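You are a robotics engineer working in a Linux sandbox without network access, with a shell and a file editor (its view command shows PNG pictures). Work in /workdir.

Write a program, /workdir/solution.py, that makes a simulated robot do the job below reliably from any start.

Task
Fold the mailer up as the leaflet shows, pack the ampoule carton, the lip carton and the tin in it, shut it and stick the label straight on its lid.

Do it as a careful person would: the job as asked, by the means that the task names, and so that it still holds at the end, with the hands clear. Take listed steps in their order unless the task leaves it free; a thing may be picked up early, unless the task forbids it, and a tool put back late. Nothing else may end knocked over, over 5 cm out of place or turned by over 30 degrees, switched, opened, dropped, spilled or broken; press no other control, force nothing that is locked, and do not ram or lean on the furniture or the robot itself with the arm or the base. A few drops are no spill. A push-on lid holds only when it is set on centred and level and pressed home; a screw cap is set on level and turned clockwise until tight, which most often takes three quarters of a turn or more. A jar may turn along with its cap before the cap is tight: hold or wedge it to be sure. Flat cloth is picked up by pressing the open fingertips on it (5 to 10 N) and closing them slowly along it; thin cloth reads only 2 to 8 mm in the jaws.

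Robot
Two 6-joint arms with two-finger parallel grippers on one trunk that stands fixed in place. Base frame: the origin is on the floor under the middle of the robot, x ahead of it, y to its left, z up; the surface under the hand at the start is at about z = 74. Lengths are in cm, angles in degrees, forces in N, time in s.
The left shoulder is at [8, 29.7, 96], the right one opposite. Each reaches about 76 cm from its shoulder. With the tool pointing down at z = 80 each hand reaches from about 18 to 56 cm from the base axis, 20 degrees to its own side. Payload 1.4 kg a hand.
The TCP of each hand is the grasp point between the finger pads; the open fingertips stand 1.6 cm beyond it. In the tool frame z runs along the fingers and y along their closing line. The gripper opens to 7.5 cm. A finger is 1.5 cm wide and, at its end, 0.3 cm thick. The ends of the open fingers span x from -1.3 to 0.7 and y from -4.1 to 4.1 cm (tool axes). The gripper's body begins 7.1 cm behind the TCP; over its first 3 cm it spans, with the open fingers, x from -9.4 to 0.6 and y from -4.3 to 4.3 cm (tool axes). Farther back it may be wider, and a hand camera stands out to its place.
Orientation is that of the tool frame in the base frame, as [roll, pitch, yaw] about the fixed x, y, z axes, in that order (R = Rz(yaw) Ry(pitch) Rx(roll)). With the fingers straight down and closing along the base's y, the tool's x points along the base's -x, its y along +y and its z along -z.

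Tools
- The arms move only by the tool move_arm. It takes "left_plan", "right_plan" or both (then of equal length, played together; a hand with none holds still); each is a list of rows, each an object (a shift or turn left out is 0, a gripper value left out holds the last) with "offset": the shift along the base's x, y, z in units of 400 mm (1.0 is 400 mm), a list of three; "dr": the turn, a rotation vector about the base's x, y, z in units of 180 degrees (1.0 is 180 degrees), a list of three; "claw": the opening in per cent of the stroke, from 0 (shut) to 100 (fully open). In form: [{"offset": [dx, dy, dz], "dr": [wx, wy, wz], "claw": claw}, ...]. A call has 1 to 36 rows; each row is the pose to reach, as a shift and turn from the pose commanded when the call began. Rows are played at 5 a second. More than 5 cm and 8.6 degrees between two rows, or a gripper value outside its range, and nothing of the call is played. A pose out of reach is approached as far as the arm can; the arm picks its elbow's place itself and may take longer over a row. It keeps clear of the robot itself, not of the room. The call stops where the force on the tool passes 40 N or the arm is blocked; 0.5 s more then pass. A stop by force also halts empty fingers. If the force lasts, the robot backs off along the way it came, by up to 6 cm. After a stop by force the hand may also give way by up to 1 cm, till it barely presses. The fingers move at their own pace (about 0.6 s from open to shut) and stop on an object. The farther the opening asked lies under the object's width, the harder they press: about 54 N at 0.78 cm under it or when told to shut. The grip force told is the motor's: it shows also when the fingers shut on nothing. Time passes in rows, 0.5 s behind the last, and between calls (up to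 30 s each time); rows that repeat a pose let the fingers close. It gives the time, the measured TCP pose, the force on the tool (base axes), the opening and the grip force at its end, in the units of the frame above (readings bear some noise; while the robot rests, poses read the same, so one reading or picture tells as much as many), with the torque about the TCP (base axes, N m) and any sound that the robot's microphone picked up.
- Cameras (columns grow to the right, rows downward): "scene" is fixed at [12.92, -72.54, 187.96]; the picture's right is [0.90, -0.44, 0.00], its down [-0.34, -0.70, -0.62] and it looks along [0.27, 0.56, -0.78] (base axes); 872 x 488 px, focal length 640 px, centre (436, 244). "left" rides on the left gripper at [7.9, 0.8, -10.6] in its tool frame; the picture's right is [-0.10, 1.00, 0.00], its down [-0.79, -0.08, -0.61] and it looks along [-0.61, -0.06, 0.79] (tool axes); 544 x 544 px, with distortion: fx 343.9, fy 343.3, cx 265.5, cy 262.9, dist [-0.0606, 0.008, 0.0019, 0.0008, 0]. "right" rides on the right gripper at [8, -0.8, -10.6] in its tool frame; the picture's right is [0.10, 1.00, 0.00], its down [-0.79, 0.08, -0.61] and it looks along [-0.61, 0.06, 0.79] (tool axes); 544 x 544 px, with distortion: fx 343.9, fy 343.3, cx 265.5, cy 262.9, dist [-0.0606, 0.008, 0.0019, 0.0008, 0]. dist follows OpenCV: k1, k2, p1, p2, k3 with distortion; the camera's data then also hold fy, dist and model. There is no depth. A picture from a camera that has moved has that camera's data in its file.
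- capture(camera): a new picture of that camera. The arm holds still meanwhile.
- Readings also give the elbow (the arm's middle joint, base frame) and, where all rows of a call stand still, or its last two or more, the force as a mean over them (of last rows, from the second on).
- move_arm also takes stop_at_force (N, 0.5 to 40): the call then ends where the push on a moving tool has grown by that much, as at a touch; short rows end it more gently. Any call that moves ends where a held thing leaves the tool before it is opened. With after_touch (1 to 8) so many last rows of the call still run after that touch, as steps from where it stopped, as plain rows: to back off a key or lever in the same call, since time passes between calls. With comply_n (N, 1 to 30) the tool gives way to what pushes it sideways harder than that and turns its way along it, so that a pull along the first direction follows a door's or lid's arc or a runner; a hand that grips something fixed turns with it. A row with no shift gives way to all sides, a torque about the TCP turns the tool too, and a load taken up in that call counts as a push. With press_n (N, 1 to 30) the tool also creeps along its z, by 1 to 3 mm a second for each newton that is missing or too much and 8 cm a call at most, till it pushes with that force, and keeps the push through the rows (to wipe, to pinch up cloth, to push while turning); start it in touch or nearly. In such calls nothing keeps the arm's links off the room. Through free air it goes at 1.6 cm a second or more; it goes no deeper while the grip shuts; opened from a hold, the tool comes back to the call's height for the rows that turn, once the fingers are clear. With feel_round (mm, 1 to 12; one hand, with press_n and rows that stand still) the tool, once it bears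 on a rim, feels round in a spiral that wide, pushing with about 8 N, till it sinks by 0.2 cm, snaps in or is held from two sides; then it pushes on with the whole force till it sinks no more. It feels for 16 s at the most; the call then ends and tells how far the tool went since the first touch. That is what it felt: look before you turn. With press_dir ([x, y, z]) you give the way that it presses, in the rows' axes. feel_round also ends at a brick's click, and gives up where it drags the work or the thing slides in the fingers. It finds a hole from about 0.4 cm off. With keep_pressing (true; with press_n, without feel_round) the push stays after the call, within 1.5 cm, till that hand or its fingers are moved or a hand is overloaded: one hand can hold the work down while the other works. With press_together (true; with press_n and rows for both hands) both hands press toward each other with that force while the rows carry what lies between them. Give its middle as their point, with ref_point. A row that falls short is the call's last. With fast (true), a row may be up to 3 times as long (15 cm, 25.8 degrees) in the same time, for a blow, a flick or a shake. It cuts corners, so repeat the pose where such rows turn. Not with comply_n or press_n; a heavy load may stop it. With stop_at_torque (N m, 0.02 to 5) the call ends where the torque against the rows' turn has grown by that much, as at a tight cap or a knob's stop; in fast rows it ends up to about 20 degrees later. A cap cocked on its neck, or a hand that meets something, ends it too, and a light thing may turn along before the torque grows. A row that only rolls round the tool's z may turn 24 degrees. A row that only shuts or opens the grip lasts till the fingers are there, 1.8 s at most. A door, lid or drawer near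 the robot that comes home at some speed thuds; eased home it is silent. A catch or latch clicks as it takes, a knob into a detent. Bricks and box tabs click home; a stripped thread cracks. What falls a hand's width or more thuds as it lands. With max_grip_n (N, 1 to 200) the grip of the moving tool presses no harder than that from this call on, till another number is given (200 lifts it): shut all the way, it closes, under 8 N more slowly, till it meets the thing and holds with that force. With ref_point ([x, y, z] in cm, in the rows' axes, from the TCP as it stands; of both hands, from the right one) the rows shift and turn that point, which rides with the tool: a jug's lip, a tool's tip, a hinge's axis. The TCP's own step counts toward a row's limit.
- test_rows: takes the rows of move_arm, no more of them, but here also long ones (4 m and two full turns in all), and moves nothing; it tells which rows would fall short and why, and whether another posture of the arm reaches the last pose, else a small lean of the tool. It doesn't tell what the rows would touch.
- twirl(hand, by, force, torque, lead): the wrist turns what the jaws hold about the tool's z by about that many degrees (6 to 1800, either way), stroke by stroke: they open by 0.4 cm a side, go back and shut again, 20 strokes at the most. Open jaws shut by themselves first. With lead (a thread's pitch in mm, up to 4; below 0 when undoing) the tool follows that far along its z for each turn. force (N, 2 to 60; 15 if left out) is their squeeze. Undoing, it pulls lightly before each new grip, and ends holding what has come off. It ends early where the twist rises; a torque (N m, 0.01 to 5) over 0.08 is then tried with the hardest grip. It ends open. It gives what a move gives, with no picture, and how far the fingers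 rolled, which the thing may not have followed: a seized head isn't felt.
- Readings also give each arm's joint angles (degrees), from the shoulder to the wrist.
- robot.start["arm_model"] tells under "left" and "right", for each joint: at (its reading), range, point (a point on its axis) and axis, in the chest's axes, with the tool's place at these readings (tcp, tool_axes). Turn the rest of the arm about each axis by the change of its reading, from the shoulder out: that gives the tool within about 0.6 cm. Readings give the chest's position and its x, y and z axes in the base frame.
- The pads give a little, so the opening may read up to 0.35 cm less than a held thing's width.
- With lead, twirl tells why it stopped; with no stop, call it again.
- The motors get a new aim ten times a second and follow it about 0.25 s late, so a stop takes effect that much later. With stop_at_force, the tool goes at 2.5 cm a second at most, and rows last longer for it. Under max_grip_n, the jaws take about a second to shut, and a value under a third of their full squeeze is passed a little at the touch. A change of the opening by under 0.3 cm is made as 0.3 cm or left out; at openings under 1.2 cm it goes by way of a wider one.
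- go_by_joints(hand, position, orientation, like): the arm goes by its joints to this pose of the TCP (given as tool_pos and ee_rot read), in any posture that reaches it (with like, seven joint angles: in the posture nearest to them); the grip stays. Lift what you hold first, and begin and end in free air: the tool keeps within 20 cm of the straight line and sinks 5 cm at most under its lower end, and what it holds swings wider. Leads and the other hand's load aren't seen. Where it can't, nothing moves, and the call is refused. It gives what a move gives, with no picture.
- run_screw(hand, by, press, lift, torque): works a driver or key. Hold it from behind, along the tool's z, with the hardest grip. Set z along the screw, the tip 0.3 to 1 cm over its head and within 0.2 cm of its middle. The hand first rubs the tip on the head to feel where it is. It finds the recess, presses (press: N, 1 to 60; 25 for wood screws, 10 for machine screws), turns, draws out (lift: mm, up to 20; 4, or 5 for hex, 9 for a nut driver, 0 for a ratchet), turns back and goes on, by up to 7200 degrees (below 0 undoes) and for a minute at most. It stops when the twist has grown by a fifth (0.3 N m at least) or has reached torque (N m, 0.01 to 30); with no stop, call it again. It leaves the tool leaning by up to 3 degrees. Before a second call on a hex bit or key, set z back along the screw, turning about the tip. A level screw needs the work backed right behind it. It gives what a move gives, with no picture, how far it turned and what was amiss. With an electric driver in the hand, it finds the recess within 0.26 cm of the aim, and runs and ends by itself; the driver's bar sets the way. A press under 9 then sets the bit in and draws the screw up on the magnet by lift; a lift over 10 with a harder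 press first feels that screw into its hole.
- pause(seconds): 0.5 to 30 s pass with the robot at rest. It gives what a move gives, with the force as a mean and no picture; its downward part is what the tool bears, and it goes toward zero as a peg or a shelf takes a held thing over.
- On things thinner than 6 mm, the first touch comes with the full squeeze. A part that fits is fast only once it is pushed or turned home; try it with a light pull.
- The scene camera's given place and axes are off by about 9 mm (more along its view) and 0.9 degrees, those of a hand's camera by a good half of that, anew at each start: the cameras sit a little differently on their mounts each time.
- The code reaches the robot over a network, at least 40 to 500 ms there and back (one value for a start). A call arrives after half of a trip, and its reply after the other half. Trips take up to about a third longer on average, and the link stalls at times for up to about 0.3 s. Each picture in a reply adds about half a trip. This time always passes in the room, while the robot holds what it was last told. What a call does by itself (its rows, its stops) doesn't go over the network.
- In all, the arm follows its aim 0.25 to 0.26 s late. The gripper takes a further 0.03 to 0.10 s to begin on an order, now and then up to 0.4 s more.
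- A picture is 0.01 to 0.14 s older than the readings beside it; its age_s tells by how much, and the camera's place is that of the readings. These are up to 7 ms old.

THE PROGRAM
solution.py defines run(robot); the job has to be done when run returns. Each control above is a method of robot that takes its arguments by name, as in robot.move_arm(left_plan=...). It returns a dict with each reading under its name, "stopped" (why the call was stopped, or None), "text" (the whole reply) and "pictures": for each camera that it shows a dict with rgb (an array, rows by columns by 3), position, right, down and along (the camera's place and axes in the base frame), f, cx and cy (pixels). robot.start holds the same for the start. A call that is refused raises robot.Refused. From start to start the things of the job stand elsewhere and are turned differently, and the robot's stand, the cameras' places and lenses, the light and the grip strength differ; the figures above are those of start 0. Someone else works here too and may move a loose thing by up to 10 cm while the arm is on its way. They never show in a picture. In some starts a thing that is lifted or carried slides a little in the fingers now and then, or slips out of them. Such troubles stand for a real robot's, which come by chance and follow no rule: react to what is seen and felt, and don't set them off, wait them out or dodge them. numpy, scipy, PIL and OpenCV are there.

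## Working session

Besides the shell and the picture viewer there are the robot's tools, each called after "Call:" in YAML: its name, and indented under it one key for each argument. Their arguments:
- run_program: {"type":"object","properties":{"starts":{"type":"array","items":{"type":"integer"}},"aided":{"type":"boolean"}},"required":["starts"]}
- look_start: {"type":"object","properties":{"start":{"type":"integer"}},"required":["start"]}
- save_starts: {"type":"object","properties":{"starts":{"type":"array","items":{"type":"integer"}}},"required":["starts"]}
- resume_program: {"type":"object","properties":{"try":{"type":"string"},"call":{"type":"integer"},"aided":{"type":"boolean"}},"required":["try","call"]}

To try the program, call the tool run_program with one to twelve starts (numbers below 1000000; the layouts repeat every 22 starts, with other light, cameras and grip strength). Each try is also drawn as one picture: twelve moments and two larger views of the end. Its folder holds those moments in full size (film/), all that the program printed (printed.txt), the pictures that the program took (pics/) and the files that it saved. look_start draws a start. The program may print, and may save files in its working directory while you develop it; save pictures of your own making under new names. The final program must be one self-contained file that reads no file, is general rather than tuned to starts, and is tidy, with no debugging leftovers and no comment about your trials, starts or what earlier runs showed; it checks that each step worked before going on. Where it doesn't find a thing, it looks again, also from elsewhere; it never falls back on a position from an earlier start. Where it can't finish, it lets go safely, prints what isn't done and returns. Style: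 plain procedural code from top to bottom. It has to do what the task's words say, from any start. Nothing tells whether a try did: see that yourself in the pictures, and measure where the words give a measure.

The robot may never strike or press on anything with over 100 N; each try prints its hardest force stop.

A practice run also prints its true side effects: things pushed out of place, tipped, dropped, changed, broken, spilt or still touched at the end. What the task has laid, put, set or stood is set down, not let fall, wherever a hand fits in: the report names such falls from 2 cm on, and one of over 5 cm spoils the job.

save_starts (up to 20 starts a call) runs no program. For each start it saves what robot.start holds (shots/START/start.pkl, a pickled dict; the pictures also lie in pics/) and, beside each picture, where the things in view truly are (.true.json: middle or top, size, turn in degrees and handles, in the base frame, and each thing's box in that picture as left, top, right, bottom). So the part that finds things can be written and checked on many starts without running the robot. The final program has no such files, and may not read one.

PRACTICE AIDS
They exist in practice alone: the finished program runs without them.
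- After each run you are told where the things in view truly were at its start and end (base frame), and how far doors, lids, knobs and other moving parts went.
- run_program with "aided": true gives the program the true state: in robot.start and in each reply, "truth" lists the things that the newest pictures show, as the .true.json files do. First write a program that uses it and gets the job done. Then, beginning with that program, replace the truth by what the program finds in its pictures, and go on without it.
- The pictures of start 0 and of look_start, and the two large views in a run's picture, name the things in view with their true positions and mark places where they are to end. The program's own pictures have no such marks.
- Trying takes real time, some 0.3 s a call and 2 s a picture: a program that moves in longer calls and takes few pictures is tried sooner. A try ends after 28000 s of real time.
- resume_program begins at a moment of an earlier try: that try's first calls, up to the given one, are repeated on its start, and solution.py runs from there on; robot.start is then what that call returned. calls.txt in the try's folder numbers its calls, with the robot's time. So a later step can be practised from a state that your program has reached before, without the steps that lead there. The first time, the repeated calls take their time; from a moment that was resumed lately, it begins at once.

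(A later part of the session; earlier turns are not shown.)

Call:
run_program:
  starts: [0,3,13,17,6,10,11,21]
  aided: true

```text
start 0: the program ran to its end; ended at 788 s after 427 calls; force stops 2, the hardest at 40 N; side effects: none; picture: runs/073_start0/film.png
truly, at the start (base frame, cm): mailer middle [41.0, 0.2, 74.1], turned -74.0 degrees; ampoule carton middle [59.5, 38.5, 75.2], turned -88.0 degrees; mailer inside top [41.4, 0.3, 74.3], turned -74.0 degrees; lip carton middle [41.5, 38.5, 75.2], turned -88.0 degrees; tin middle [48.8, 38.5, 75.2], turned -90.0 degrees; label middle [50.7, -33.2, 81.5], turned -111.0 degrees; mailer left inner wall middle [35.1, 20.5, 74.1], turned to 0.0 degrees (shut 90.0, open 0.0); mailer left wall top middle [36.1, 17.0, 74.1], turned to 0.0 degrees (shut 90.0, open 0.0); mailer left outer wall middle [37.2, 13.4, 74.1], turned to -0.0 degrees (shut 90.0, open 0.0); mailer left front ear middle [29.0, 9.7, 74.1], turned to -0.0 degrees (shut 90.0, open 0.0); mailer left back ear middle [46.1, 14.6, 74.1], turned to 0.0 degrees (shut 90.0, open 0.0); label feeder middle [54.7, -34.8, 77.7], turned -111.0 degrees; mailer right inner wall middle [46.9, -20.2, 74.1], turned to 0.0 degrees (shut 90.0, open 0.0); mailer right front ear middle [35.9, -14.3, 74.1], turned to -0.0 degrees (shut 90.0, open 0.0); goods tray middle [52.0, 38.5, 74.6], turned -90.0 degrees; mailer right wall top middle [45.8, -16.6, 74.1], turned to 0.0 degrees (shut 90.0, open 0.0)
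truly, at the end (base frame, cm): mailer middle [36.4, 1.9, 74.1], turned -91.0 degrees; label middle [36.2, -0.3, 80.9], turned -92.0 degrees; mailer left wall top middle [36.6, 12.0, 81.0], turned to 85.5 degrees (shut 90.0, open 0.0); mailer left inner wall middle [36.6, 11.6, 77.7], turned to 93.9 degrees (shut 90.0, open 0.0); mailer left lid wing middle [36.7, 11.0, 78.2], turned to 92.8 degrees (shut 90.0, open 0.0); mailer right wall top middle [36.2, -8.1, 81.0], turned to 89.8 degrees (shut 90.0, open 0.0); mailer right front ear middle [33.1, -8.0, 77.4], turned to 89.5 degrees (shut 90.0, open 0.0); mailer right outer wall middle [36.2, -8.4, 77.6], turned to 89.6 degrees (shut 90.0, open 0.0); mailer right inner wall middle [36.2, -7.7, 77.6], turned to 89.6 degrees (shut 90.0, open 0.0); mailer right lid wing middle [36.4, -6.7, 78.3], turned to 103.2 degrees (shut 90.0, open 0.0); mailer lid middle [36.5, 1.9, 80.7], turned to 91.5 degrees (shut 90.0, open 0.0); mailer front wall middle [30.7, 2.0, 77.5], turned to 89.4 degrees (shut 90.0, open 0.0); mailer tuck flap middle [31.0, 2.0, 77.4], turned to 88.1 degrees (shut 90.0, open 0.0); label feeder middle [54.7, -34.8, 77.7], turned -111.0 degrees; goods tray middle [52.1, 38.5, 74.6], turned -90.0 degrees; mailer back wall middle [42.0, 1.8, 77.6], turned to 90.9 degrees (shut 90.0, open 0.0)
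truly, parts that move: mailer left inner wall turns from 90 (shut) to 0 (open) degrees: 0 at the start, 0 to 110.2 on the way, 93.9 at the end; mailer left wall top turns from 90 (shut) to 0 (open) degrees: 0 at the start, 0 to 89 on the way, 85.5 at the end; mailer left outer wall turns from 90 (shut) to 0 (open) degrees: -0 at the start, -0.4 to 90.4 on the way, 89.6 at the end; mailer left front ear turns from 90 (shut) to 0 (open) degrees: -0 at the start, -75.8 to 172 on the way, 89.5 at the end; mailer left back ear turns from 90 (shut) to 0 (open) degrees: 0 at the start, 0 to 172 on the way, 89.5 at the end; mailer right inner wall turns from 90 (shut) to 0 (open) degrees: 0 at the start, -0.1 to 108.1 on the way, 89.6 at the end; mailer right front ear turns from 90 (shut) to 0 (open) degrees: -0 at the start, -75.8 to 172 on the way, 89.5 at the end; mailer right wall top turns from 90 (shut) to 0 (open) degrees: 0 at the start, -0.1 to 90.4 on the way, 89.8 at the end

start 3: the program ran to its end; ended at 777 s after 442 calls; force stops 0; side effects: none; picture: runs/073_start3/film.png
truly, at the start (base frame, cm): mailer middle [33.4, -3.6, 74.1], turned -97.0 degrees; ampoule carton middle [31.8, 30.9, 75.2], turned 92.0 degrees; mailer inside top [33.8, -3.7, 74.3], turned -97.0 degrees; lip carton middle [49.8, 31.0, 75.2], turned 92.0 degrees; tin middle [42.5, 31.0, 75.2], turned 90.0 degrees; label middle [41.6, -39.6, 81.5], turned -84.0 degrees; mailer front wall middle [24.5, -2.5, 74.1], turned to 0.0 degrees (shut 90.0, open 0.0); mailer right front ear middle [23.0, -14.9, 74.1], turned to -0.0 degrees (shut 90.0, open 0.0); mailer right outer wall middle [31.7, -17.3, 74.1], turned to -0.0 degrees (shut 90.0, open 0.0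); mailer right wall top middle [31.2, -21.0, 74.1], turned to 0.0 degrees (shut 90.0, open 0.0); mailer back wall middle [42.4, -4.8, 74.1], turned to -0.0 degrees (shut 90.0, open 0.0); mailer left front ear middle [26.2, 9.9, 74.1], turned to -0.0 degrees (shut 90.0, open 0.0); mailer right back ear middle [40.7, -17.2, 74.1], turned to 0.0 degrees (shut 90.0, open 0.0); mailer right inner wall middle [30.7, -24.6, 74.1], turned to 0.0 degrees (shut 90.0, open 0.0); mailer left outer wall middle [35.2, 10.0, 74.1], turned to -0.0 degrees (shut 90.0, open 0.0); goods tray middle [39.3, 30.9, 74.6], turned 90.0 degrees
truly, at the end (base frame, cm): mailer middle [46.0, -0.6, 74.1], turned -89.0 degrees; ampoule carton middle [46.9, -0.4, 75.1], turned 1.0 degrees; mailer inside top [46.4, -0.6, 74.3], turned -89.0 degrees; lip carton middle [46.6, -0.5, 76.7], turned -87.0 degrees; tin middle [47.1, -0.8, 78.3], turned 83.0 degrees; label middle [41.6, -39.6, 81.5], turned -84.0 degrees; goods tray middle [39.2, 31.0, 74.6], turned 90.0 degrees; label feeder middle [45.9, -39.2, 77.7], turned -84.0 degrees; mailer left lid wing middle [45.4, 8.6, 82.0], turned to 88.9 degrees (shut 90.0, open 0.0); mailer left wall top middle [45.8, 9.4, 81.0], turned to 86.6 degrees (shut 90.0, open 0.0); mailer right wall top middle [46.3, -10.6, 81.0], turned to 89.2 degrees (shut 90.0, open 0.0); mailer right lid wing middle [45.8, -9.2, 82.0], turned to 102.9 degrees (shut 90.0, open 0.0); mailer left outer wall middle [45.8, 9.8, 77.6], turned to 89.6 degrees (shut 90.0, open 0.0); mailer right outer wall middle [46.3, -10.9, 77.6], turned to 89.6 degrees (shut 90.0, open 0.0); mailer left inner wall middle [45.8, 9.0, 77.6], turned to 92.7 degrees (shut 90.0, open 0.0); mailer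 tuck flap middle [39.5, -0.7, 86.5], turned to 46.6 degrees (shut 90.0, open 0.0)
truly, parts that move: mailer front wall turns from 90 (shut) to 0 (open) degrees: 0 at the start, 0 to 161.3 on the way, 90.9 at the end; mailer right front ear turns from 90 (shut) to 0 (open) degrees: -0 at the start, -77.7 to 172 on the way, 89.5 at the end; mailer right outer wall turns from 90 (shut) to 0 (open) degrees: -0 at the start, -0 to 90.4 on the way, 89.6 at the end; mailer right wall top turns from 90 (shut) to 0 (open) degrees: 0 at the start, -0.1 to 90.5 on the way, 89.2 at the end; mailer back wall turns from 90 (shut) to 0 (open) degrees: -0 at the start, -0.1 to 91.1 on the way, 91.1 at the end; mailer left front ear turns from 90 (shut) to 0 (open) degrees: -0 at the start, -77.7 to 172 on the way, 89.5 at the end; mailer right back ear turns from 90 (shut) to 0 (open) degrees: 0 at the start, 0 to 172 on the way, 89.5 at the end; mailer right inner wall turns from 90 (shut) to 0 (open) degrees: 0 at the start, 0 to 109.9 on the way, 90.1 at the end
Trying again, as the mailer is not as expected.
Trying again, as the mailer is not as expected.
Trying again, as the right hand missed the side wall.
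Stopped, as the right hand missed the side wall. Not done: shutting the lid, sticking the label on.

start 13: the program ran to its end; ended at 1042 s after 502 calls; force stops 2, the hardest at 40 N; side effects: none; picture: runs/073_start13/film.png
truly, at the start (base frame, cm): mailer middle [39.2, -7.3, 74.1], turned -85.0 degrees; ampoule carton middle [54.1, 29.3, 75.2], turned -88.0 degrees; mailer inside top [39.6, -7.3, 74.3], turned -85.0 degrees; lip carton middle [36.1, 29.2, 75.2], turned -88.0 degrees; tin middle [43.4, 29.2, 75.2], turned -90.0 degrees; label middle [46.1, -43.4, 81.5], turned -93.0 degrees; mailer front wall middle [30.2, -8.1, 74.1], turned to 0.0 degrees (shut 90.0, open 0.0); mailer right front ear middle [31.4, -20.5, 74.1], turned to -0.0 degrees (shut 90.0, open 0.0); mailer left front ear middle [29.3, 4.4, 74.1], turned to -0.0 degrees (shut 90.0, open 0.0); mailer right outer wall middle [40.3, -21.0, 74.1], turned to -0.0 degrees (shut 90.0, open 0.0); mailer back wall middle [48.2, -6.5, 74.1], turned to -0.0 degrees (shut 90.0, open 0.0); mailer left outer wall middle [38.0, 6.4, 74.1], turned to -0.0 degrees (shut 90.0, open 0.0); mailer right wall top middle [40.7, -24.7, 74.1], turned to 0.0 degrees (shut 90.0, open 0.0); mailer left inner wall middle [37.4, 13.8, 74.1], turned to 0.0 degrees (shut 90.0, open 0.0); mailer left wall top middle [37.7, 10.1, 74.1], turned to 0.0 degrees (shut 90.0, open 0.0); mailer right back ear middle [49.1, -19.0, 74.1], turned to 0.0 degrees (shut 90.0, open 0.0)
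truly, at the end (base frame, cm): label middle [37.8, -1.7, 80.9], turned -96.0 degrees; mailer left wall top middle [39.3, 10.8, 81.0], turned to 89.2 degrees (shut 90.0, open 0.0); mailer right wall top middle [37.1, -9.1, 81.0], turned to 86.5 degrees (shut 90.0, open 0.0); mailer left inner wall middle [39.3, 10.4, 77.6], turned to 90.2 degrees (shut 90.0, open 0.0); mailer right outer wall middle [37.1, -9.5, 77.6], turned to 89.6 degrees (shut 90.0, open 0.0); mailer right inner wall middle [37.2, -8.8, 77.6], turned to 92.9 degrees (shut 90.0, open 0.0); goods tray middle [46.6, 29.3, 74.6], turned -90.0 degrees; mailer right lid wing middle [37.4, -7.8, 78.3], turned to 103.1 degrees (shut 90.0, open 0.0); mailer lid middle [38.3, 0.8, 80.7], turned to 91.4 degrees (shut 90.0, open 0.0); label feeder middle [50.4, -43.7, 77.7], turned -93.0 degrees; mailer front wall middle [32.6, 1.4, 77.5], turned to 89.4 degrees (shut 90.0, open 0.0); mailer tuck flap middle [32.9, 1.4, 77.4], turned to 88.2 degrees (shut 90.0, open 0.0); mailer back wall middle [43.8, 0.2, 77.6], turned to 91.0 degrees (shut 90.0, open 0.0)
truly, parts that move: mailer front wall turns from 90 (shut) to 0 (open) degrees: 0 at the start, 0 to 160.8 on the way, 89.4 at the end; mailer right front ear turns from 90 (shut) to 0 (open) degrees: -0 at the start, -75.3 to 172 on the way, 89.5 at the end; mailer left front ear turns from 90 (shut) to 0 (open) degrees: -0 at the start, -75.3 to 172 on the way, 89.5 at the end; mailer right outer wall turns from 90 (shut) to 0 (open) degrees: -0 at the start, -0 to 90.3 on the way, 89.6 at the end; mailer back wall turns from 90 (shut) to 0 (open) degrees: -0 at the start, -0.1 to 91.1 on the way, 91 at the end; mailer left outer wall turns from 90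 (shut) to 0 (open) degrees: -0 at the start, -0 to 90.4 on the way, 89.6 at the end; mailer right wall top turns from 90 (shut) to 0 (open) degrees: 0 at the start, -0.1 to 88.3 on the way, 86.5 at the end; mailer left inner wall turns from 90 (shut) to 0 (open) degrees: 0 at the start, -0.1 to 111.3 on the way, 90.2 at the end
Trying again, as the tuck flap did not take its crease.
Trying again, as the mailer is not as expected.
Trying again, as the mailer is not as expected.

start 17: the program ran to its end; ended at 876 s after 427 calls; force stops 2, the hardest at 40 N; side effects: none; picture: runs/073_start17/film.png
truly, at the start (base frame, cm): mailer middle [39.3, -9.8, 74.1], turned -70.0 degrees; ampoule carton middle [55.5, 29.3, 75.2], turned -85.0 degrees; mailer inside top [39.7, -9.7, 74.3], turned -70.0 degrees; lip carton middle [37.5, 28.3, 75.2], turned -85.0 degrees; tin middle [44.8, 28.7, 75.2], turned -87.0 degrees; label middle [47.2, -43.5, 81.5], turned -115.0 degrees; mailer front wall middle [30.8, -12.9, 74.1], turned to 0.0 degrees (shut 90.0, open 0.0); mailer left front ear middle [26.6, -1.1, 74.1], turned to -0.0 degrees (shut 90.0, open 0.0); mailer left outer wall middle [34.6, 3.1, 74.1], turned to -0.0 degrees (shut 90.0, open 0.0); mailer right front ear middle [35.2, -24.6, 74.1], turned to -0.0 degrees (shut 90.0, open 0.0); mailer back wall middle [47.8, -6.7, 74.1], turned to -0.0 degrees (shut 90.0, open 0.0); mailer left wall top middle [33.3, 6.6, 74.1], turned to 0.0 degrees (shut 90.0, open 0.0); mailer right outer wall middle [44.0, -22.7, 74.1], turned to -0.0 degrees (shut 90.0, open 0.0); mailer left back ear middle [43.4, 5.0, 74.1], turned to 0.0 degrees (shut 90.0, open 0.0); mailer left inner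 wall middle [32.1, 10.1, 74.1], turned to 0.0 degrees (shut 90.0, open 0.0); mailer right wall top middle [45.3, -26.2, 74.1], turned to 0.0 degrees (shut 90.0, open 0.0)
truly, at the end (base frame, cm): mailer middle [39.4, 3.5, 74.1], turned -92.0 degrees; label middle [38.8, 1.0, 80.9], turned -91.0 degrees; mailer right wall top middle [39.1, -6.6, 81.0], turned to 88.9 degrees (shut 90.0, open 0.0); goods tray middle [48.0, 28.9, 74.6], turned -87.0 degrees; mailer right front ear middle [36.0, -6.5, 77.4], turned to 89.5 degrees (shut 90.0, open 0.0); mailer right outer wall middle [39.1, -6.9, 77.6], turned to 89.6 degrees (shut 90.0, open 0.0); mailer right inner wall middle [39.1, -6.2, 77.6], turned to 90.5 degrees (shut 90.0, open 0.0); mailer lid middle [39.5, 3.5, 80.7], turned to 91.5 degrees (shut 90.0, open 0.0); mailer right lid wing middle [39.3, -5.2, 78.3], turned to 103.2 degrees (shut 90.0, open 0.0); mailer front wall middle [33.7, 3.6, 77.5], turned to 89.4 degrees (shut 90.0, open 0.0); mailer tuck flap middle [34.0, 3.6, 77.4], turned to 88.1 degrees (shut 90.0, open 0.0); label feeder middle [51.1, -45.3, 77.7], turned -115.0 degrees; mailer back wall middle [45.0, 3.3, 77.6], turned to 90.9 degrees (shut 90.0, open 0.0)
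truly, parts that move: mailer front wall turns from 90 (shut) to 0 (open) degrees: 0 at the start, 0 to 161.2 on the way, 89.4 at the end; mailer left front ear turns from 90 (shut) to 0 (open) degrees: -0 at the start, -77.1 to 172 on the way, 89.5 at the end; mailer left outer wall turns from 90 (shut) to 0 (open) degrees: -0 at the start, -0 to 90.4 on the way, 89.6 at the end; mailer right front ear turns from 90 (shut) to 0 (open) degrees: -0 at the start, -77.1 to 172 on the way, 89.5 at the end; mailer back wall turns from 90 (shut) to 0 (open) degrees: -0 at the start, -0.4 to 91.1 on the way, 90.9 at the end; mailer left wall top turns from 90 (shut) to 0 (open) degrees: 0 at the start, 0 to 89.3 on the way, 86.2 at the end; mailer right outer wall turns from 90 (shut) to 0 (open) degrees: -0 at the start, -0 to 90.4 on the way, 89.6 at the end; mailer left back ear turns from 90 (shut) to 0 (open) degrees: 0 at the start, 0 to 172 on the way, 89.5 at the end

start 6: the program ran to its end; ended at 447 s after 253 calls; force stops 0; side effects: none; picture: runs/073_start6/film.png
truly, at the start (base frame, cm): mailer middle [49.0, -19.3, 74.1], turned -46.0 degrees; ampoule carton middle [66.1, 18.6, 75.2], turned -81.0 degrees; mailer inside top [49.3, -19.0, 74.3], turned -46.0 degrees; lip carton middle [48.3, 16.4, 75.2], turned -81.0 degrees; tin middle [55.5, 17.3, 75.2], turned -83.0 degrees; label middle [56.7, -49.5, 81.5], turned -88.0 degrees; mailer left front ear middle [33.9, -16.4, 74.1], turned to -0.0 degrees (shut 90.0, open 0.0); mailer left wall top middle [36.9, -6.7, 74.1], turned to -0.0 degrees (shut 90.0, open 0.0); mailer left outer wall middle [39.5, -9.4, 74.1], turned to -0.0 degrees (shut 90.0, open 0.0); mailer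 left inner wall middle [34.4, -4.0, 74.1], turned to 0.0 degrees (shut 90.0, open 0.0); mailer front wall middle [42.5, -25.5, 74.1], turned to 0.0 degrees (shut 90.0, open 0.0); mailer left back ear middle [46.8, -4.1, 74.1], turned to 0.0 degrees (shut 90.0, open 0.0); mailer back wall middle [55.6, -13.0, 74.1], turned to -0.0 degrees (shut 90.0, open 0.0); mailer right front ear middle [51.2, -34.5, 74.1], turned to -0.0 degrees (shut 90.0, open 0.0); mailer left lid wing middle [53.9, 1.6, 74.1], turned to 0.0 degrees (shut 90.0, open 0.0); mailer right outer wall middle [58.5, -29.2, 74.1], turned to -0.0 degrees (shut 90.0, open 0.0)
truly, at the end (base frame, cm): mailer middle [41.0, -10.3, 74.1], turned -81.0 degrees; ampoule carton middle [66.1, 18.6, 75.2], turned -81.0 degrees; mailer inside top [41.4, -10.3, 74.3], turned -81.0 degrees; lip carton middle [48.3, 16.4, 75.2], turned -81.0 degrees; tin middle [55.5, 17.3, 75.2], turned -83.0 degrees; label middle [56.7, -49.5, 81.5], turned -88.0 degrees; mailer right front ear middle [39.2, -20.7, 77.6], turned to 91.7 degrees (shut 90.0, open 0.0); mailer front wall middle [35.1, -11.3, 77.5], turned to 85.1 degrees (shut 90.0, open 0.0); mailer right outer wall middle [43.2, -23.9, 74.2], turned to 0.7 degrees (shut 90.0, open 0.0); mailer right wall top middle [43.8, -27.6, 74.2], turned to 0.2 degrees (shut 90.0, open 0.0); mailer right inner wall middle [44.4, -31.2, 74.3], turned to 0.0 degrees (shut 90.0, open 0.0); mailer left inner wall middle [37.7, 10.5, 75.0], turned to 9.3 degrees (shut 90.0, open 0.0); mailer right back ear middle [51.3, -18.5, 76.7], turned to 95.4 degrees (shut 90.0, open 0.0); mailer left wall top middle [38.2, 6.9, 74.2], turned to 3.8 degrees (shut 90.0, open 0.0); mailer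 left front ear middle [36.1, -1.1, 77.6], turned to 92.7 degrees (shut 90.0, open 0.0); mailer left outer wall middle [38.8, 3.3, 74.2], turned to 0.0 degrees (shut 90.0, open 0.0)
truly, parts that move: mailer left front ear turns from 90 (shut) to 0 (open) degrees: -0 at the start, -77.4 to 172 on the way, 92.7 at the end; mailer left wall top turns from 90 (shut) to 0 (open) degrees: -0 at the start, -0 to 20.7 on the way, 3.8 at the end; mailer left outer wall turns from 90 (shut) to 0 (open) degrees: -0 at the start, -0 to 1.9 on the way, 0 at the end; mailer left inner wall turns from 90 (shut) to 0 (open) degrees: 0 at the start, 0 to 31.1 on the way, 9.3 at the end; mailer front wall turns from 90 (shut) to 0 (open) degrees: 0 at the start, -6.1 to 161.2 on the way, 85.1 at the end; mailer left back ear turns from 90 (shut) to 0 (open) degrees: 0 at the start, 0 to 172 on the way, 95.7 at the end; mailer back wall turns from 90 (shut) to 0 (open) degrees: -0 at the start, -0.1 to 8.1 on the way, 0 at the end; mailer right front ear turns from 90 (shut) to 0 (open) degrees: -0 at the start, -77.4 to 172 on the way, 91.7 at the end
Trying again, as the right hand cannot reach a place.
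Trying again, as the right hand cannot reach a place.
Trying again, as the right hand cannot reach a place.
Stopped, as the right hand cannot reach a place. Not done: folding the mailer, packing, shutting the lid, sticking the label on.

start 10: the program ran to its end; ended at 918 s after 500 calls; force stops 1, the hardest at 40 N; side effects: none; picture: runs/073_start10/film.png
truly, at the start (base frame, cm): mailer middle [41.5, 10.0, 74.1], turned 138.0 degrees; ampoule carton middle [49.7, 43.6, 75.2], turned -85.0 degrees; mailer inside top [41.2, 9.7, 74.3], turned 138.0 degrees; lip carton middle [31.7, 42.7, 75.2], turned -85.0 degrees; tin middle [39.0, 43.0, 75.2], turned -87.0 degrees; label middle [41.8, -27.6, 81.5], turned -81.0 degrees; label feeder middle [46.1, -27.0, 77.7], turned -81.0 degrees; mailer right front ear middle [38.3, 25.0, 74.1], turned to -0.0 degrees (shut 90.0, open 0.0); mailer right inner wall middle [25.9, 24.3, 74.1], turned to 0.0 degrees (shut 90.0, open 0.0); mailer right wall top middle [28.6, 21.8, 74.1], turned to 0.0 degrees (shut 90.0, open 0.0); mailer right outer wall middle [31.3, 19.3, 74.1], turned to -0.0 degrees (shut 90.0, open 0.0); goods tray middle [42.2, 43.2, 74.6], turned -87.0 degrees; mailer right back ear middle [26.2, 11.9, 74.1], turned to 0.0 degrees (shut 90.0, open 0.0); mailer front wall middle [47.6, 16.7, 74.1], turned to 0.0 degrees (shut 90.0, open 0.0); mailer left lid wing middle [38.0, -11.1, 74.1], turned to 0.0 degrees (shut 90.0, open 0.0); mailer tuck flap middle [23.6, -9.5, 74.1], turned to -0.0 degrees (shut 90.0, open 0.0)
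truly, at the end (base frame, cm): mailer middle [17.7, 0.8, 79.8], turned -83.0 degrees; ampoule carton middle [18.6, 1.3, 76.9], turned 170.0 degrees; lip carton middle [20.2, 1.8, 76.6], turned 97.0 degrees; tin middle [21.8, 2.5, 77.0], turned -83.0 degrees; label middle [45.0, -23.0, 74.0], turned -97.0 degrees; mailer left front ear middle [19.8, 11.1, 82.9], turned to 89.5 degrees (shut 90.0, open 0.0); mailer left wall top middle [23.4, 11.5, 79.8], turned to 81.6 degrees (shut 90.0, open 0.0); mailer left lid wing middle [27.2, 11.0, 78.8], turned to 92.8 degrees (shut 90.0, open 0.0); mailer right front ear middle [22.1, -8.8, 82.9], turned to 89.5 degrees (shut 90.0, open 0.0); mailer left outer wall middle [20.0, 11.4, 79.8], turned to 89.7 degrees (shut 90.0, open 0.0); mailer left inner wall middle [20.2, 10.7, 79.8], turned to 97.7 degrees (shut 90.0, open 0.0); mailer right wall top middle [25.7, -8.4, 79.8], turned to 84.4 degrees (shut 90.0, open 0.0); mailer right outer wall middle [22.3, -9.1, 79.8], turned to 89.6 degrees (shut 90.0, open 0.0); mailer right inner wall middle [22.3, -8.4, 79.8], turned to 95.0 degrees (shut 90.0, open 0.0); mailer right lid wing middle [29.3, -6.6, 78.8], turned to 103.2 degrees (shut 90.0, open 0.0); mailer tuck flap middle [35.0, 2.7, 82.0], turned to 50.3 degrees (shut 90.0, open 0.0)
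truly, parts that move: mailer right front ear turns from 90 (shut) to 0 (open) degrees: -0 at the start, -76.2 to 172 on the way, 89.5 at the end; mailer right inner wall turns from 90 (shut) to 0 (open) degrees: 0 at the start, -0.1 to 111.2 on the way, 95 at the end; mailer right wall top turns from 90 (shut) to 0 (open) degrees: 0 at the start, 0 to 85.1 on the way, 84.4 at the end; mailer right outer wall turns from 90 (shut) to 0 (open) degrees: -0 at the start, -0 to 90.4 on the way, 89.6 at the end; mailer right back ear turns from 90 (shut) to 0 (open) degrees: 0 at the start, 0 to 172 on the way, 89.5 at the end; mailer front wall turns from 90 (shut) to 0 (open) degrees: 0 at the start, 0 to 160.9 on the way, 90.8 at the end; mailer left lid wing turns from 90 (shut) to 0 (open) degrees: 0 at the start, 0 to 172 on the way, 92.8 at the end; mailer tuck flap turns from 90 (shut) to 0 (open) degrees: -0 at the start, -0 to 92.4 on the way, 50.3 at the end
Trying again, as the lip carton is not seen to lie well in the box.
Trying again, as the mailer is not as expected.
Trying again, as the label is no longer where it was.
Trying again, as the label is no longer where it was.
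Trying again, as the label is no longer where it was.
Stopped, as the label is no longer where it was. Not done: sticking the label on.

start 11: the program ran to its end; ended at 969 s after 534 calls; force stops 2, the hardest at 40 N; side effects: none; picture: runs/073_start11/film.png
truly, at the start (base frame, cm): mailer middle [47.5, 4.0, 74.1], turned 141.0 degrees; ampoule carton middle [37.2, 31.7, 75.2], turned 149.0 degrees; mailer inside top [47.3, 3.7, 74.3], turned 141.0 degrees; lip carton middle [46.8, 46.8, 75.2], turned 149.0 degrees; tin middle [42.9, 40.7, 75.2], turned 147.0 degrees; label middle [47.3, -34.1, 81.5], turned -83.0 degrees; mailer right inner wall middle [31.0, 17.3, 74.1], turned to 0.0 degrees (shut 90.0, open 0.0); mailer right wall top middle [33.9, 15.0, 74.1], turned to 0.0 degrees (shut 90.0, open 0.0); label feeder middle [51.5, -33.5, 77.7], turned -83.0 degrees; mailer right outer wall middle [36.8, 12.6, 74.1], turned to -0.0 degrees (shut 90.0, open 0.0); mailer right front ear middle [43.3, 18.8, 74.1], turned to -0.0 degrees (shut 90.0, open 0.0); goods tray middle [41.2, 38.0, 74.6], turned 147.0 degrees; mailer tuck flap middle [31.0, -16.6, 74.1], turned to -0.0 degrees (shut 90.0, open 0.0); mailer right back ear middle [32.2, 4.9, 74.1], turned to 0.0 degrees (shut 90.0, open 0.0); mailer left lid wing middle [45.5, -17.3, 74.1], turned to 0.0 degrees (shut 90.0, open 0.0); mailer lid middle [36.3, -10.0, 74.1], turned to -0.0 degrees (shut 90.0, open 0.0)
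truly, at the end (base frame, cm): mailer middle [34.9, 3.5, 74.1], turned -85.0 degrees; ampoule carton middle [37.7, 4.0, 75.1], turned 5.0 degrees; mailer inside top [35.3, 3.5, 74.3], turned -85.0 degrees; label middle [41.0, -36.4, 74.0], turned 161.0 degrees; mailer left lid wing middle [34.4, 12.7, 83.8], turned to 88.9 degrees (shut 90.0, open 0.0); mailer left wall top middle [34.0, 13.4, 81.0], turned to 84.5 degrees (shut 90.0, open 0.0); mailer left outer wall middle [34.0, 13.8, 77.6], turned to 89.6 degrees (shut 90.0, open 0.0); mailer left inner wall middle [34.1, 13.1, 77.7], turned to 94.9 degrees (shut 90.0, open 0.0); mailer tuck flap middle [30.9, 3.1, 89.6], turned to 55.2 degrees (shut 90.0, open 0.0); mailer right lid wing middle [36.1, -5.1, 83.8], turned to 102.6 degrees (shut 90.0, open 0.0); mailer right wall top middle [35.8, -6.5, 81.0], turned to 86.5 degrees (shut 90.0, open 0.0); goods tray middle [41.2, 38.0, 74.6], turned 147.0 degrees; mailer lid middle [37.3, 3.7, 85.3], turned to 37.0 degrees (shut 90.0, open 0.0); mailer right outer wall middle [35.9, -6.9, 77.6], turned to 89.6 degrees (shut 90.0, open 0.0); mailer right inner wall middle [35.8, -6.1, 77.6], turned to 92.9 degrees (shut 90.0, open 0.0); label feeder middle [51.5, -33.5, 77.7], turned -83.0 degrees
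truly, parts that move: mailer right inner wall turns from 90 (shut) to 0 (open) degrees: 0 at the start, 0 to 109.8 on the way, 92.9 at the end; mailer right wall top turns from 90 (shut) to 0 (open) degrees: 0 at the start, 0 to 88.4 on the way, 86.5 at the end; mailer right outer wall turns from 90 (shut) to 0 (open) degrees: -0 at the start, -0 to 90.4 on the way, 89.6 at the end; mailer right front ear turns from 90 (shut) to 0 (open) degrees: -0 at the start, -76.4 to 172 on the way, 89.6 at the end; mailer tuck flap turns from 90 (shut) to 0 (open) degrees: -0 at the start, -0.4 to 88.2 on the way, 55.2 at the end; mailer right back ear turns from 90 (shut) to 0 (open) degrees: 0 at the start, 0 to 172 on the way, 89.7 at the end; mailer left lid wing turns from 90 (shut) to 0 (open) degrees: 0 at the start, 0 to 172 on the way, 88.9 at the end; mailer lid turns from 90 (shut) to 0 (open) degrees: -0 at the start, -3.8 to 67.7 on the way, 37 at the end
Trying again, as the tabs of the right wall did not click home.
Trying again, as the lip carton is no longer where it was.
Trying again, as a hand was stopped on its way.
Trying again, as the mailer is not as expected.
Trying again, as the left hand missed the side wall.
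Stopped, as the right hand missed the side wall. Not done: shutting the lid, sticking the label on.

start 21: the program ran to its end; ended at 909 s after 440 calls; force stops 3, the hardest at 40 N; side effects: none; picture: runs/073_start21/film.png
truly, at the start (base frame, cm): mailer middle [47.3, 1.8, 74.1], turned -95.0 degrees; ampoule carton middle [64.5, 38.5, 75.2], turned -88.0 degrees; mailer inside top [47.7, 1.7, 74.3], turned -95.0 degrees; lip carton middle [46.5, 38.5, 75.2], turned -88.0 degrees; tin middle [53.8, 38.5, 75.2], turned -90.0 degrees; label middle [56.9, -31.7, 81.5], turned -93.0 degrees; mailer right front ear middle [37.4, -10.0, 74.1], turned to -0.0 degrees (shut 90.0, open 0.0); mailer front wall middle [38.3, 2.5, 74.1], turned to 0.0 degrees (shut 90.0, open 0.0); mailer left front ear middle [39.5, 15.0, 74.1], turned to -0.0 degrees (shut 90.0, open 0.0); mailer right outer wall middle [46.2, -11.9, 74.1], turned to -0.0 degrees (shut 90.0, open 0.0); mailer right wall top middle [45.9, -15.7, 74.1], turned to 0.0 degrees (shut 90.0, open 0.0); mailer right inner wall middle [45.6, -19.3, 74.1], turned to 0.0 degrees (shut 90.0, open 0.0); mailer left inner wall middle [49.0, 22.9, 74.1], turned to 0.0 degrees (shut 90.0, open 0.0); mailer left wall top middle [48.7, 19.2, 74.1], turned to 0.0 degrees (shut 90.0, open 0.0); mailer left outer wall middle [48.4, 15.5, 74.1], turned to -0.0 degrees (shut 90.0, open 0.0); mailer right back ear middle [55.2, -11.4, 74.1], turned to 0.0 degrees (shut 90.0, open 0.0)
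truly, at the end (base frame, cm): mailer middle [39.8, 2.9, 74.1], turned -90.0 degrees; label middle [39.4, 0.5, 80.9], turned -89.0 degrees; mailer left wall top middle [39.8, 12.9, 81.0], turned to 85.8 degrees (shut 90.0, open 0.0); mailer left inner wall middle [39.8, 12.5, 77.7], turned to 93.6 degrees (shut 90.0, open 0.0); mailer left lid wing middle [39.9, 11.9, 78.2], turned to 94.1 degrees (shut 90.0, open 0.0); mailer right wall top middle [39.9, -7.2, 81.0], turned to 88.6 degrees (shut 90.0, open 0.0); mailer right front ear middle [36.7, -7.2, 77.4], turned to 89.5 degrees (shut 90.0, open 0.0); mailer right outer wall middle [39.9, -7.5, 77.6], turned to 89.6 degrees (shut 90.0, open 0.0); mailer right inner wall middle [39.9, -6.8, 77.6], turned to 90.8 degrees (shut 90.0, open 0.0); mailer right lid wing middle [40.0, -5.8, 78.3], turned to 103.2 degrees (shut 90.0, open 0.0); mailer lid middle [39.9, 2.9, 80.7], turned to 91.3 degrees (shut 90.0, open 0.0); mailer front wall middle [34.1, 2.8, 77.5], turned to 89.3 degrees (shut 90.0, open 0.0); mailer tuck flap middle [34.4, 2.8, 77.4], turned to 88.3 degrees (shut 90.0, open 0.0); mailer back wall middle [45.4, 2.9, 77.6], turned to 91.1 degrees (shut 90.0, open 0.0); label feeder middle [61.2, -31.9, 77.7], turned -93.0 degrees; goods tray middle [57.0, 38.5, 74.6], turned -90.0 degrees
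truly, parts that move: mailer right front ear turns from 90 (shut) to 0 (open) degrees: -0 at the start, -76.6 to 172 on the way, 89.5 at the end; mailer front wall turns from 90 (shut) to 0 (open) degrees: 0 at the start, -0.3 to 161 on the way, 89.3 at the end; mailer left front ear turns from 90 (shut) to 0 (open) degrees: -0 at the start, -76.6 to 172 on the way, 89.5 at the end; mailer right outer wall turns from 90 (shut) to 0 (open) degrees: -0 at the start, -0.3 to 90.4 on the way, 89.6 at the end; mailer right wall top turns from 90 (shut) to 0 (open) degrees: 0 at the start, -0.1 to 90 on the way, 88.6 at the end; mailer right inner wall turns from 90 (shut) to 0 (open) degrees: 0 at the start, 0 to 109.8 on the way, 90.8 at the end; mailer left inner wall turns from 90 (shut) to 0 (open) degrees: 0 at the start, 0 to 109.9 on the way, 93.6 at the end; mailer left wall top turns from 90 (shut) to 0 (open) degrees: 0 at the start, 0 to 89.3 on the way, 85.8 at the end
Trying again, as the tuck flap did not take its crease.
```

```bash
cd /workdir; ls; wc -l src/*; ls runs | tail -12
```

```text
dev
old
pics
runs
shots
solution.py
src
start0
v
   333 src/10_arm.py
   248 src/20_mailer.py
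   250 src/30_vision.py
   259 src/35_look.py
   314 src/40_fold.py
    80 src/42_slide.py
    83 src/44_ears.py
   141 src/45_walls.py
   137 src/50_pack.py
   126 src/55_lid.py
   151 src/60_label.py
    72 src/70_run.py
  2194 total
072_start0
072_start13
072_start17
072_start3
073_start0
073_start10
073_start11
073_start13
073_start17
073_start21
073_start3
073_start6
```

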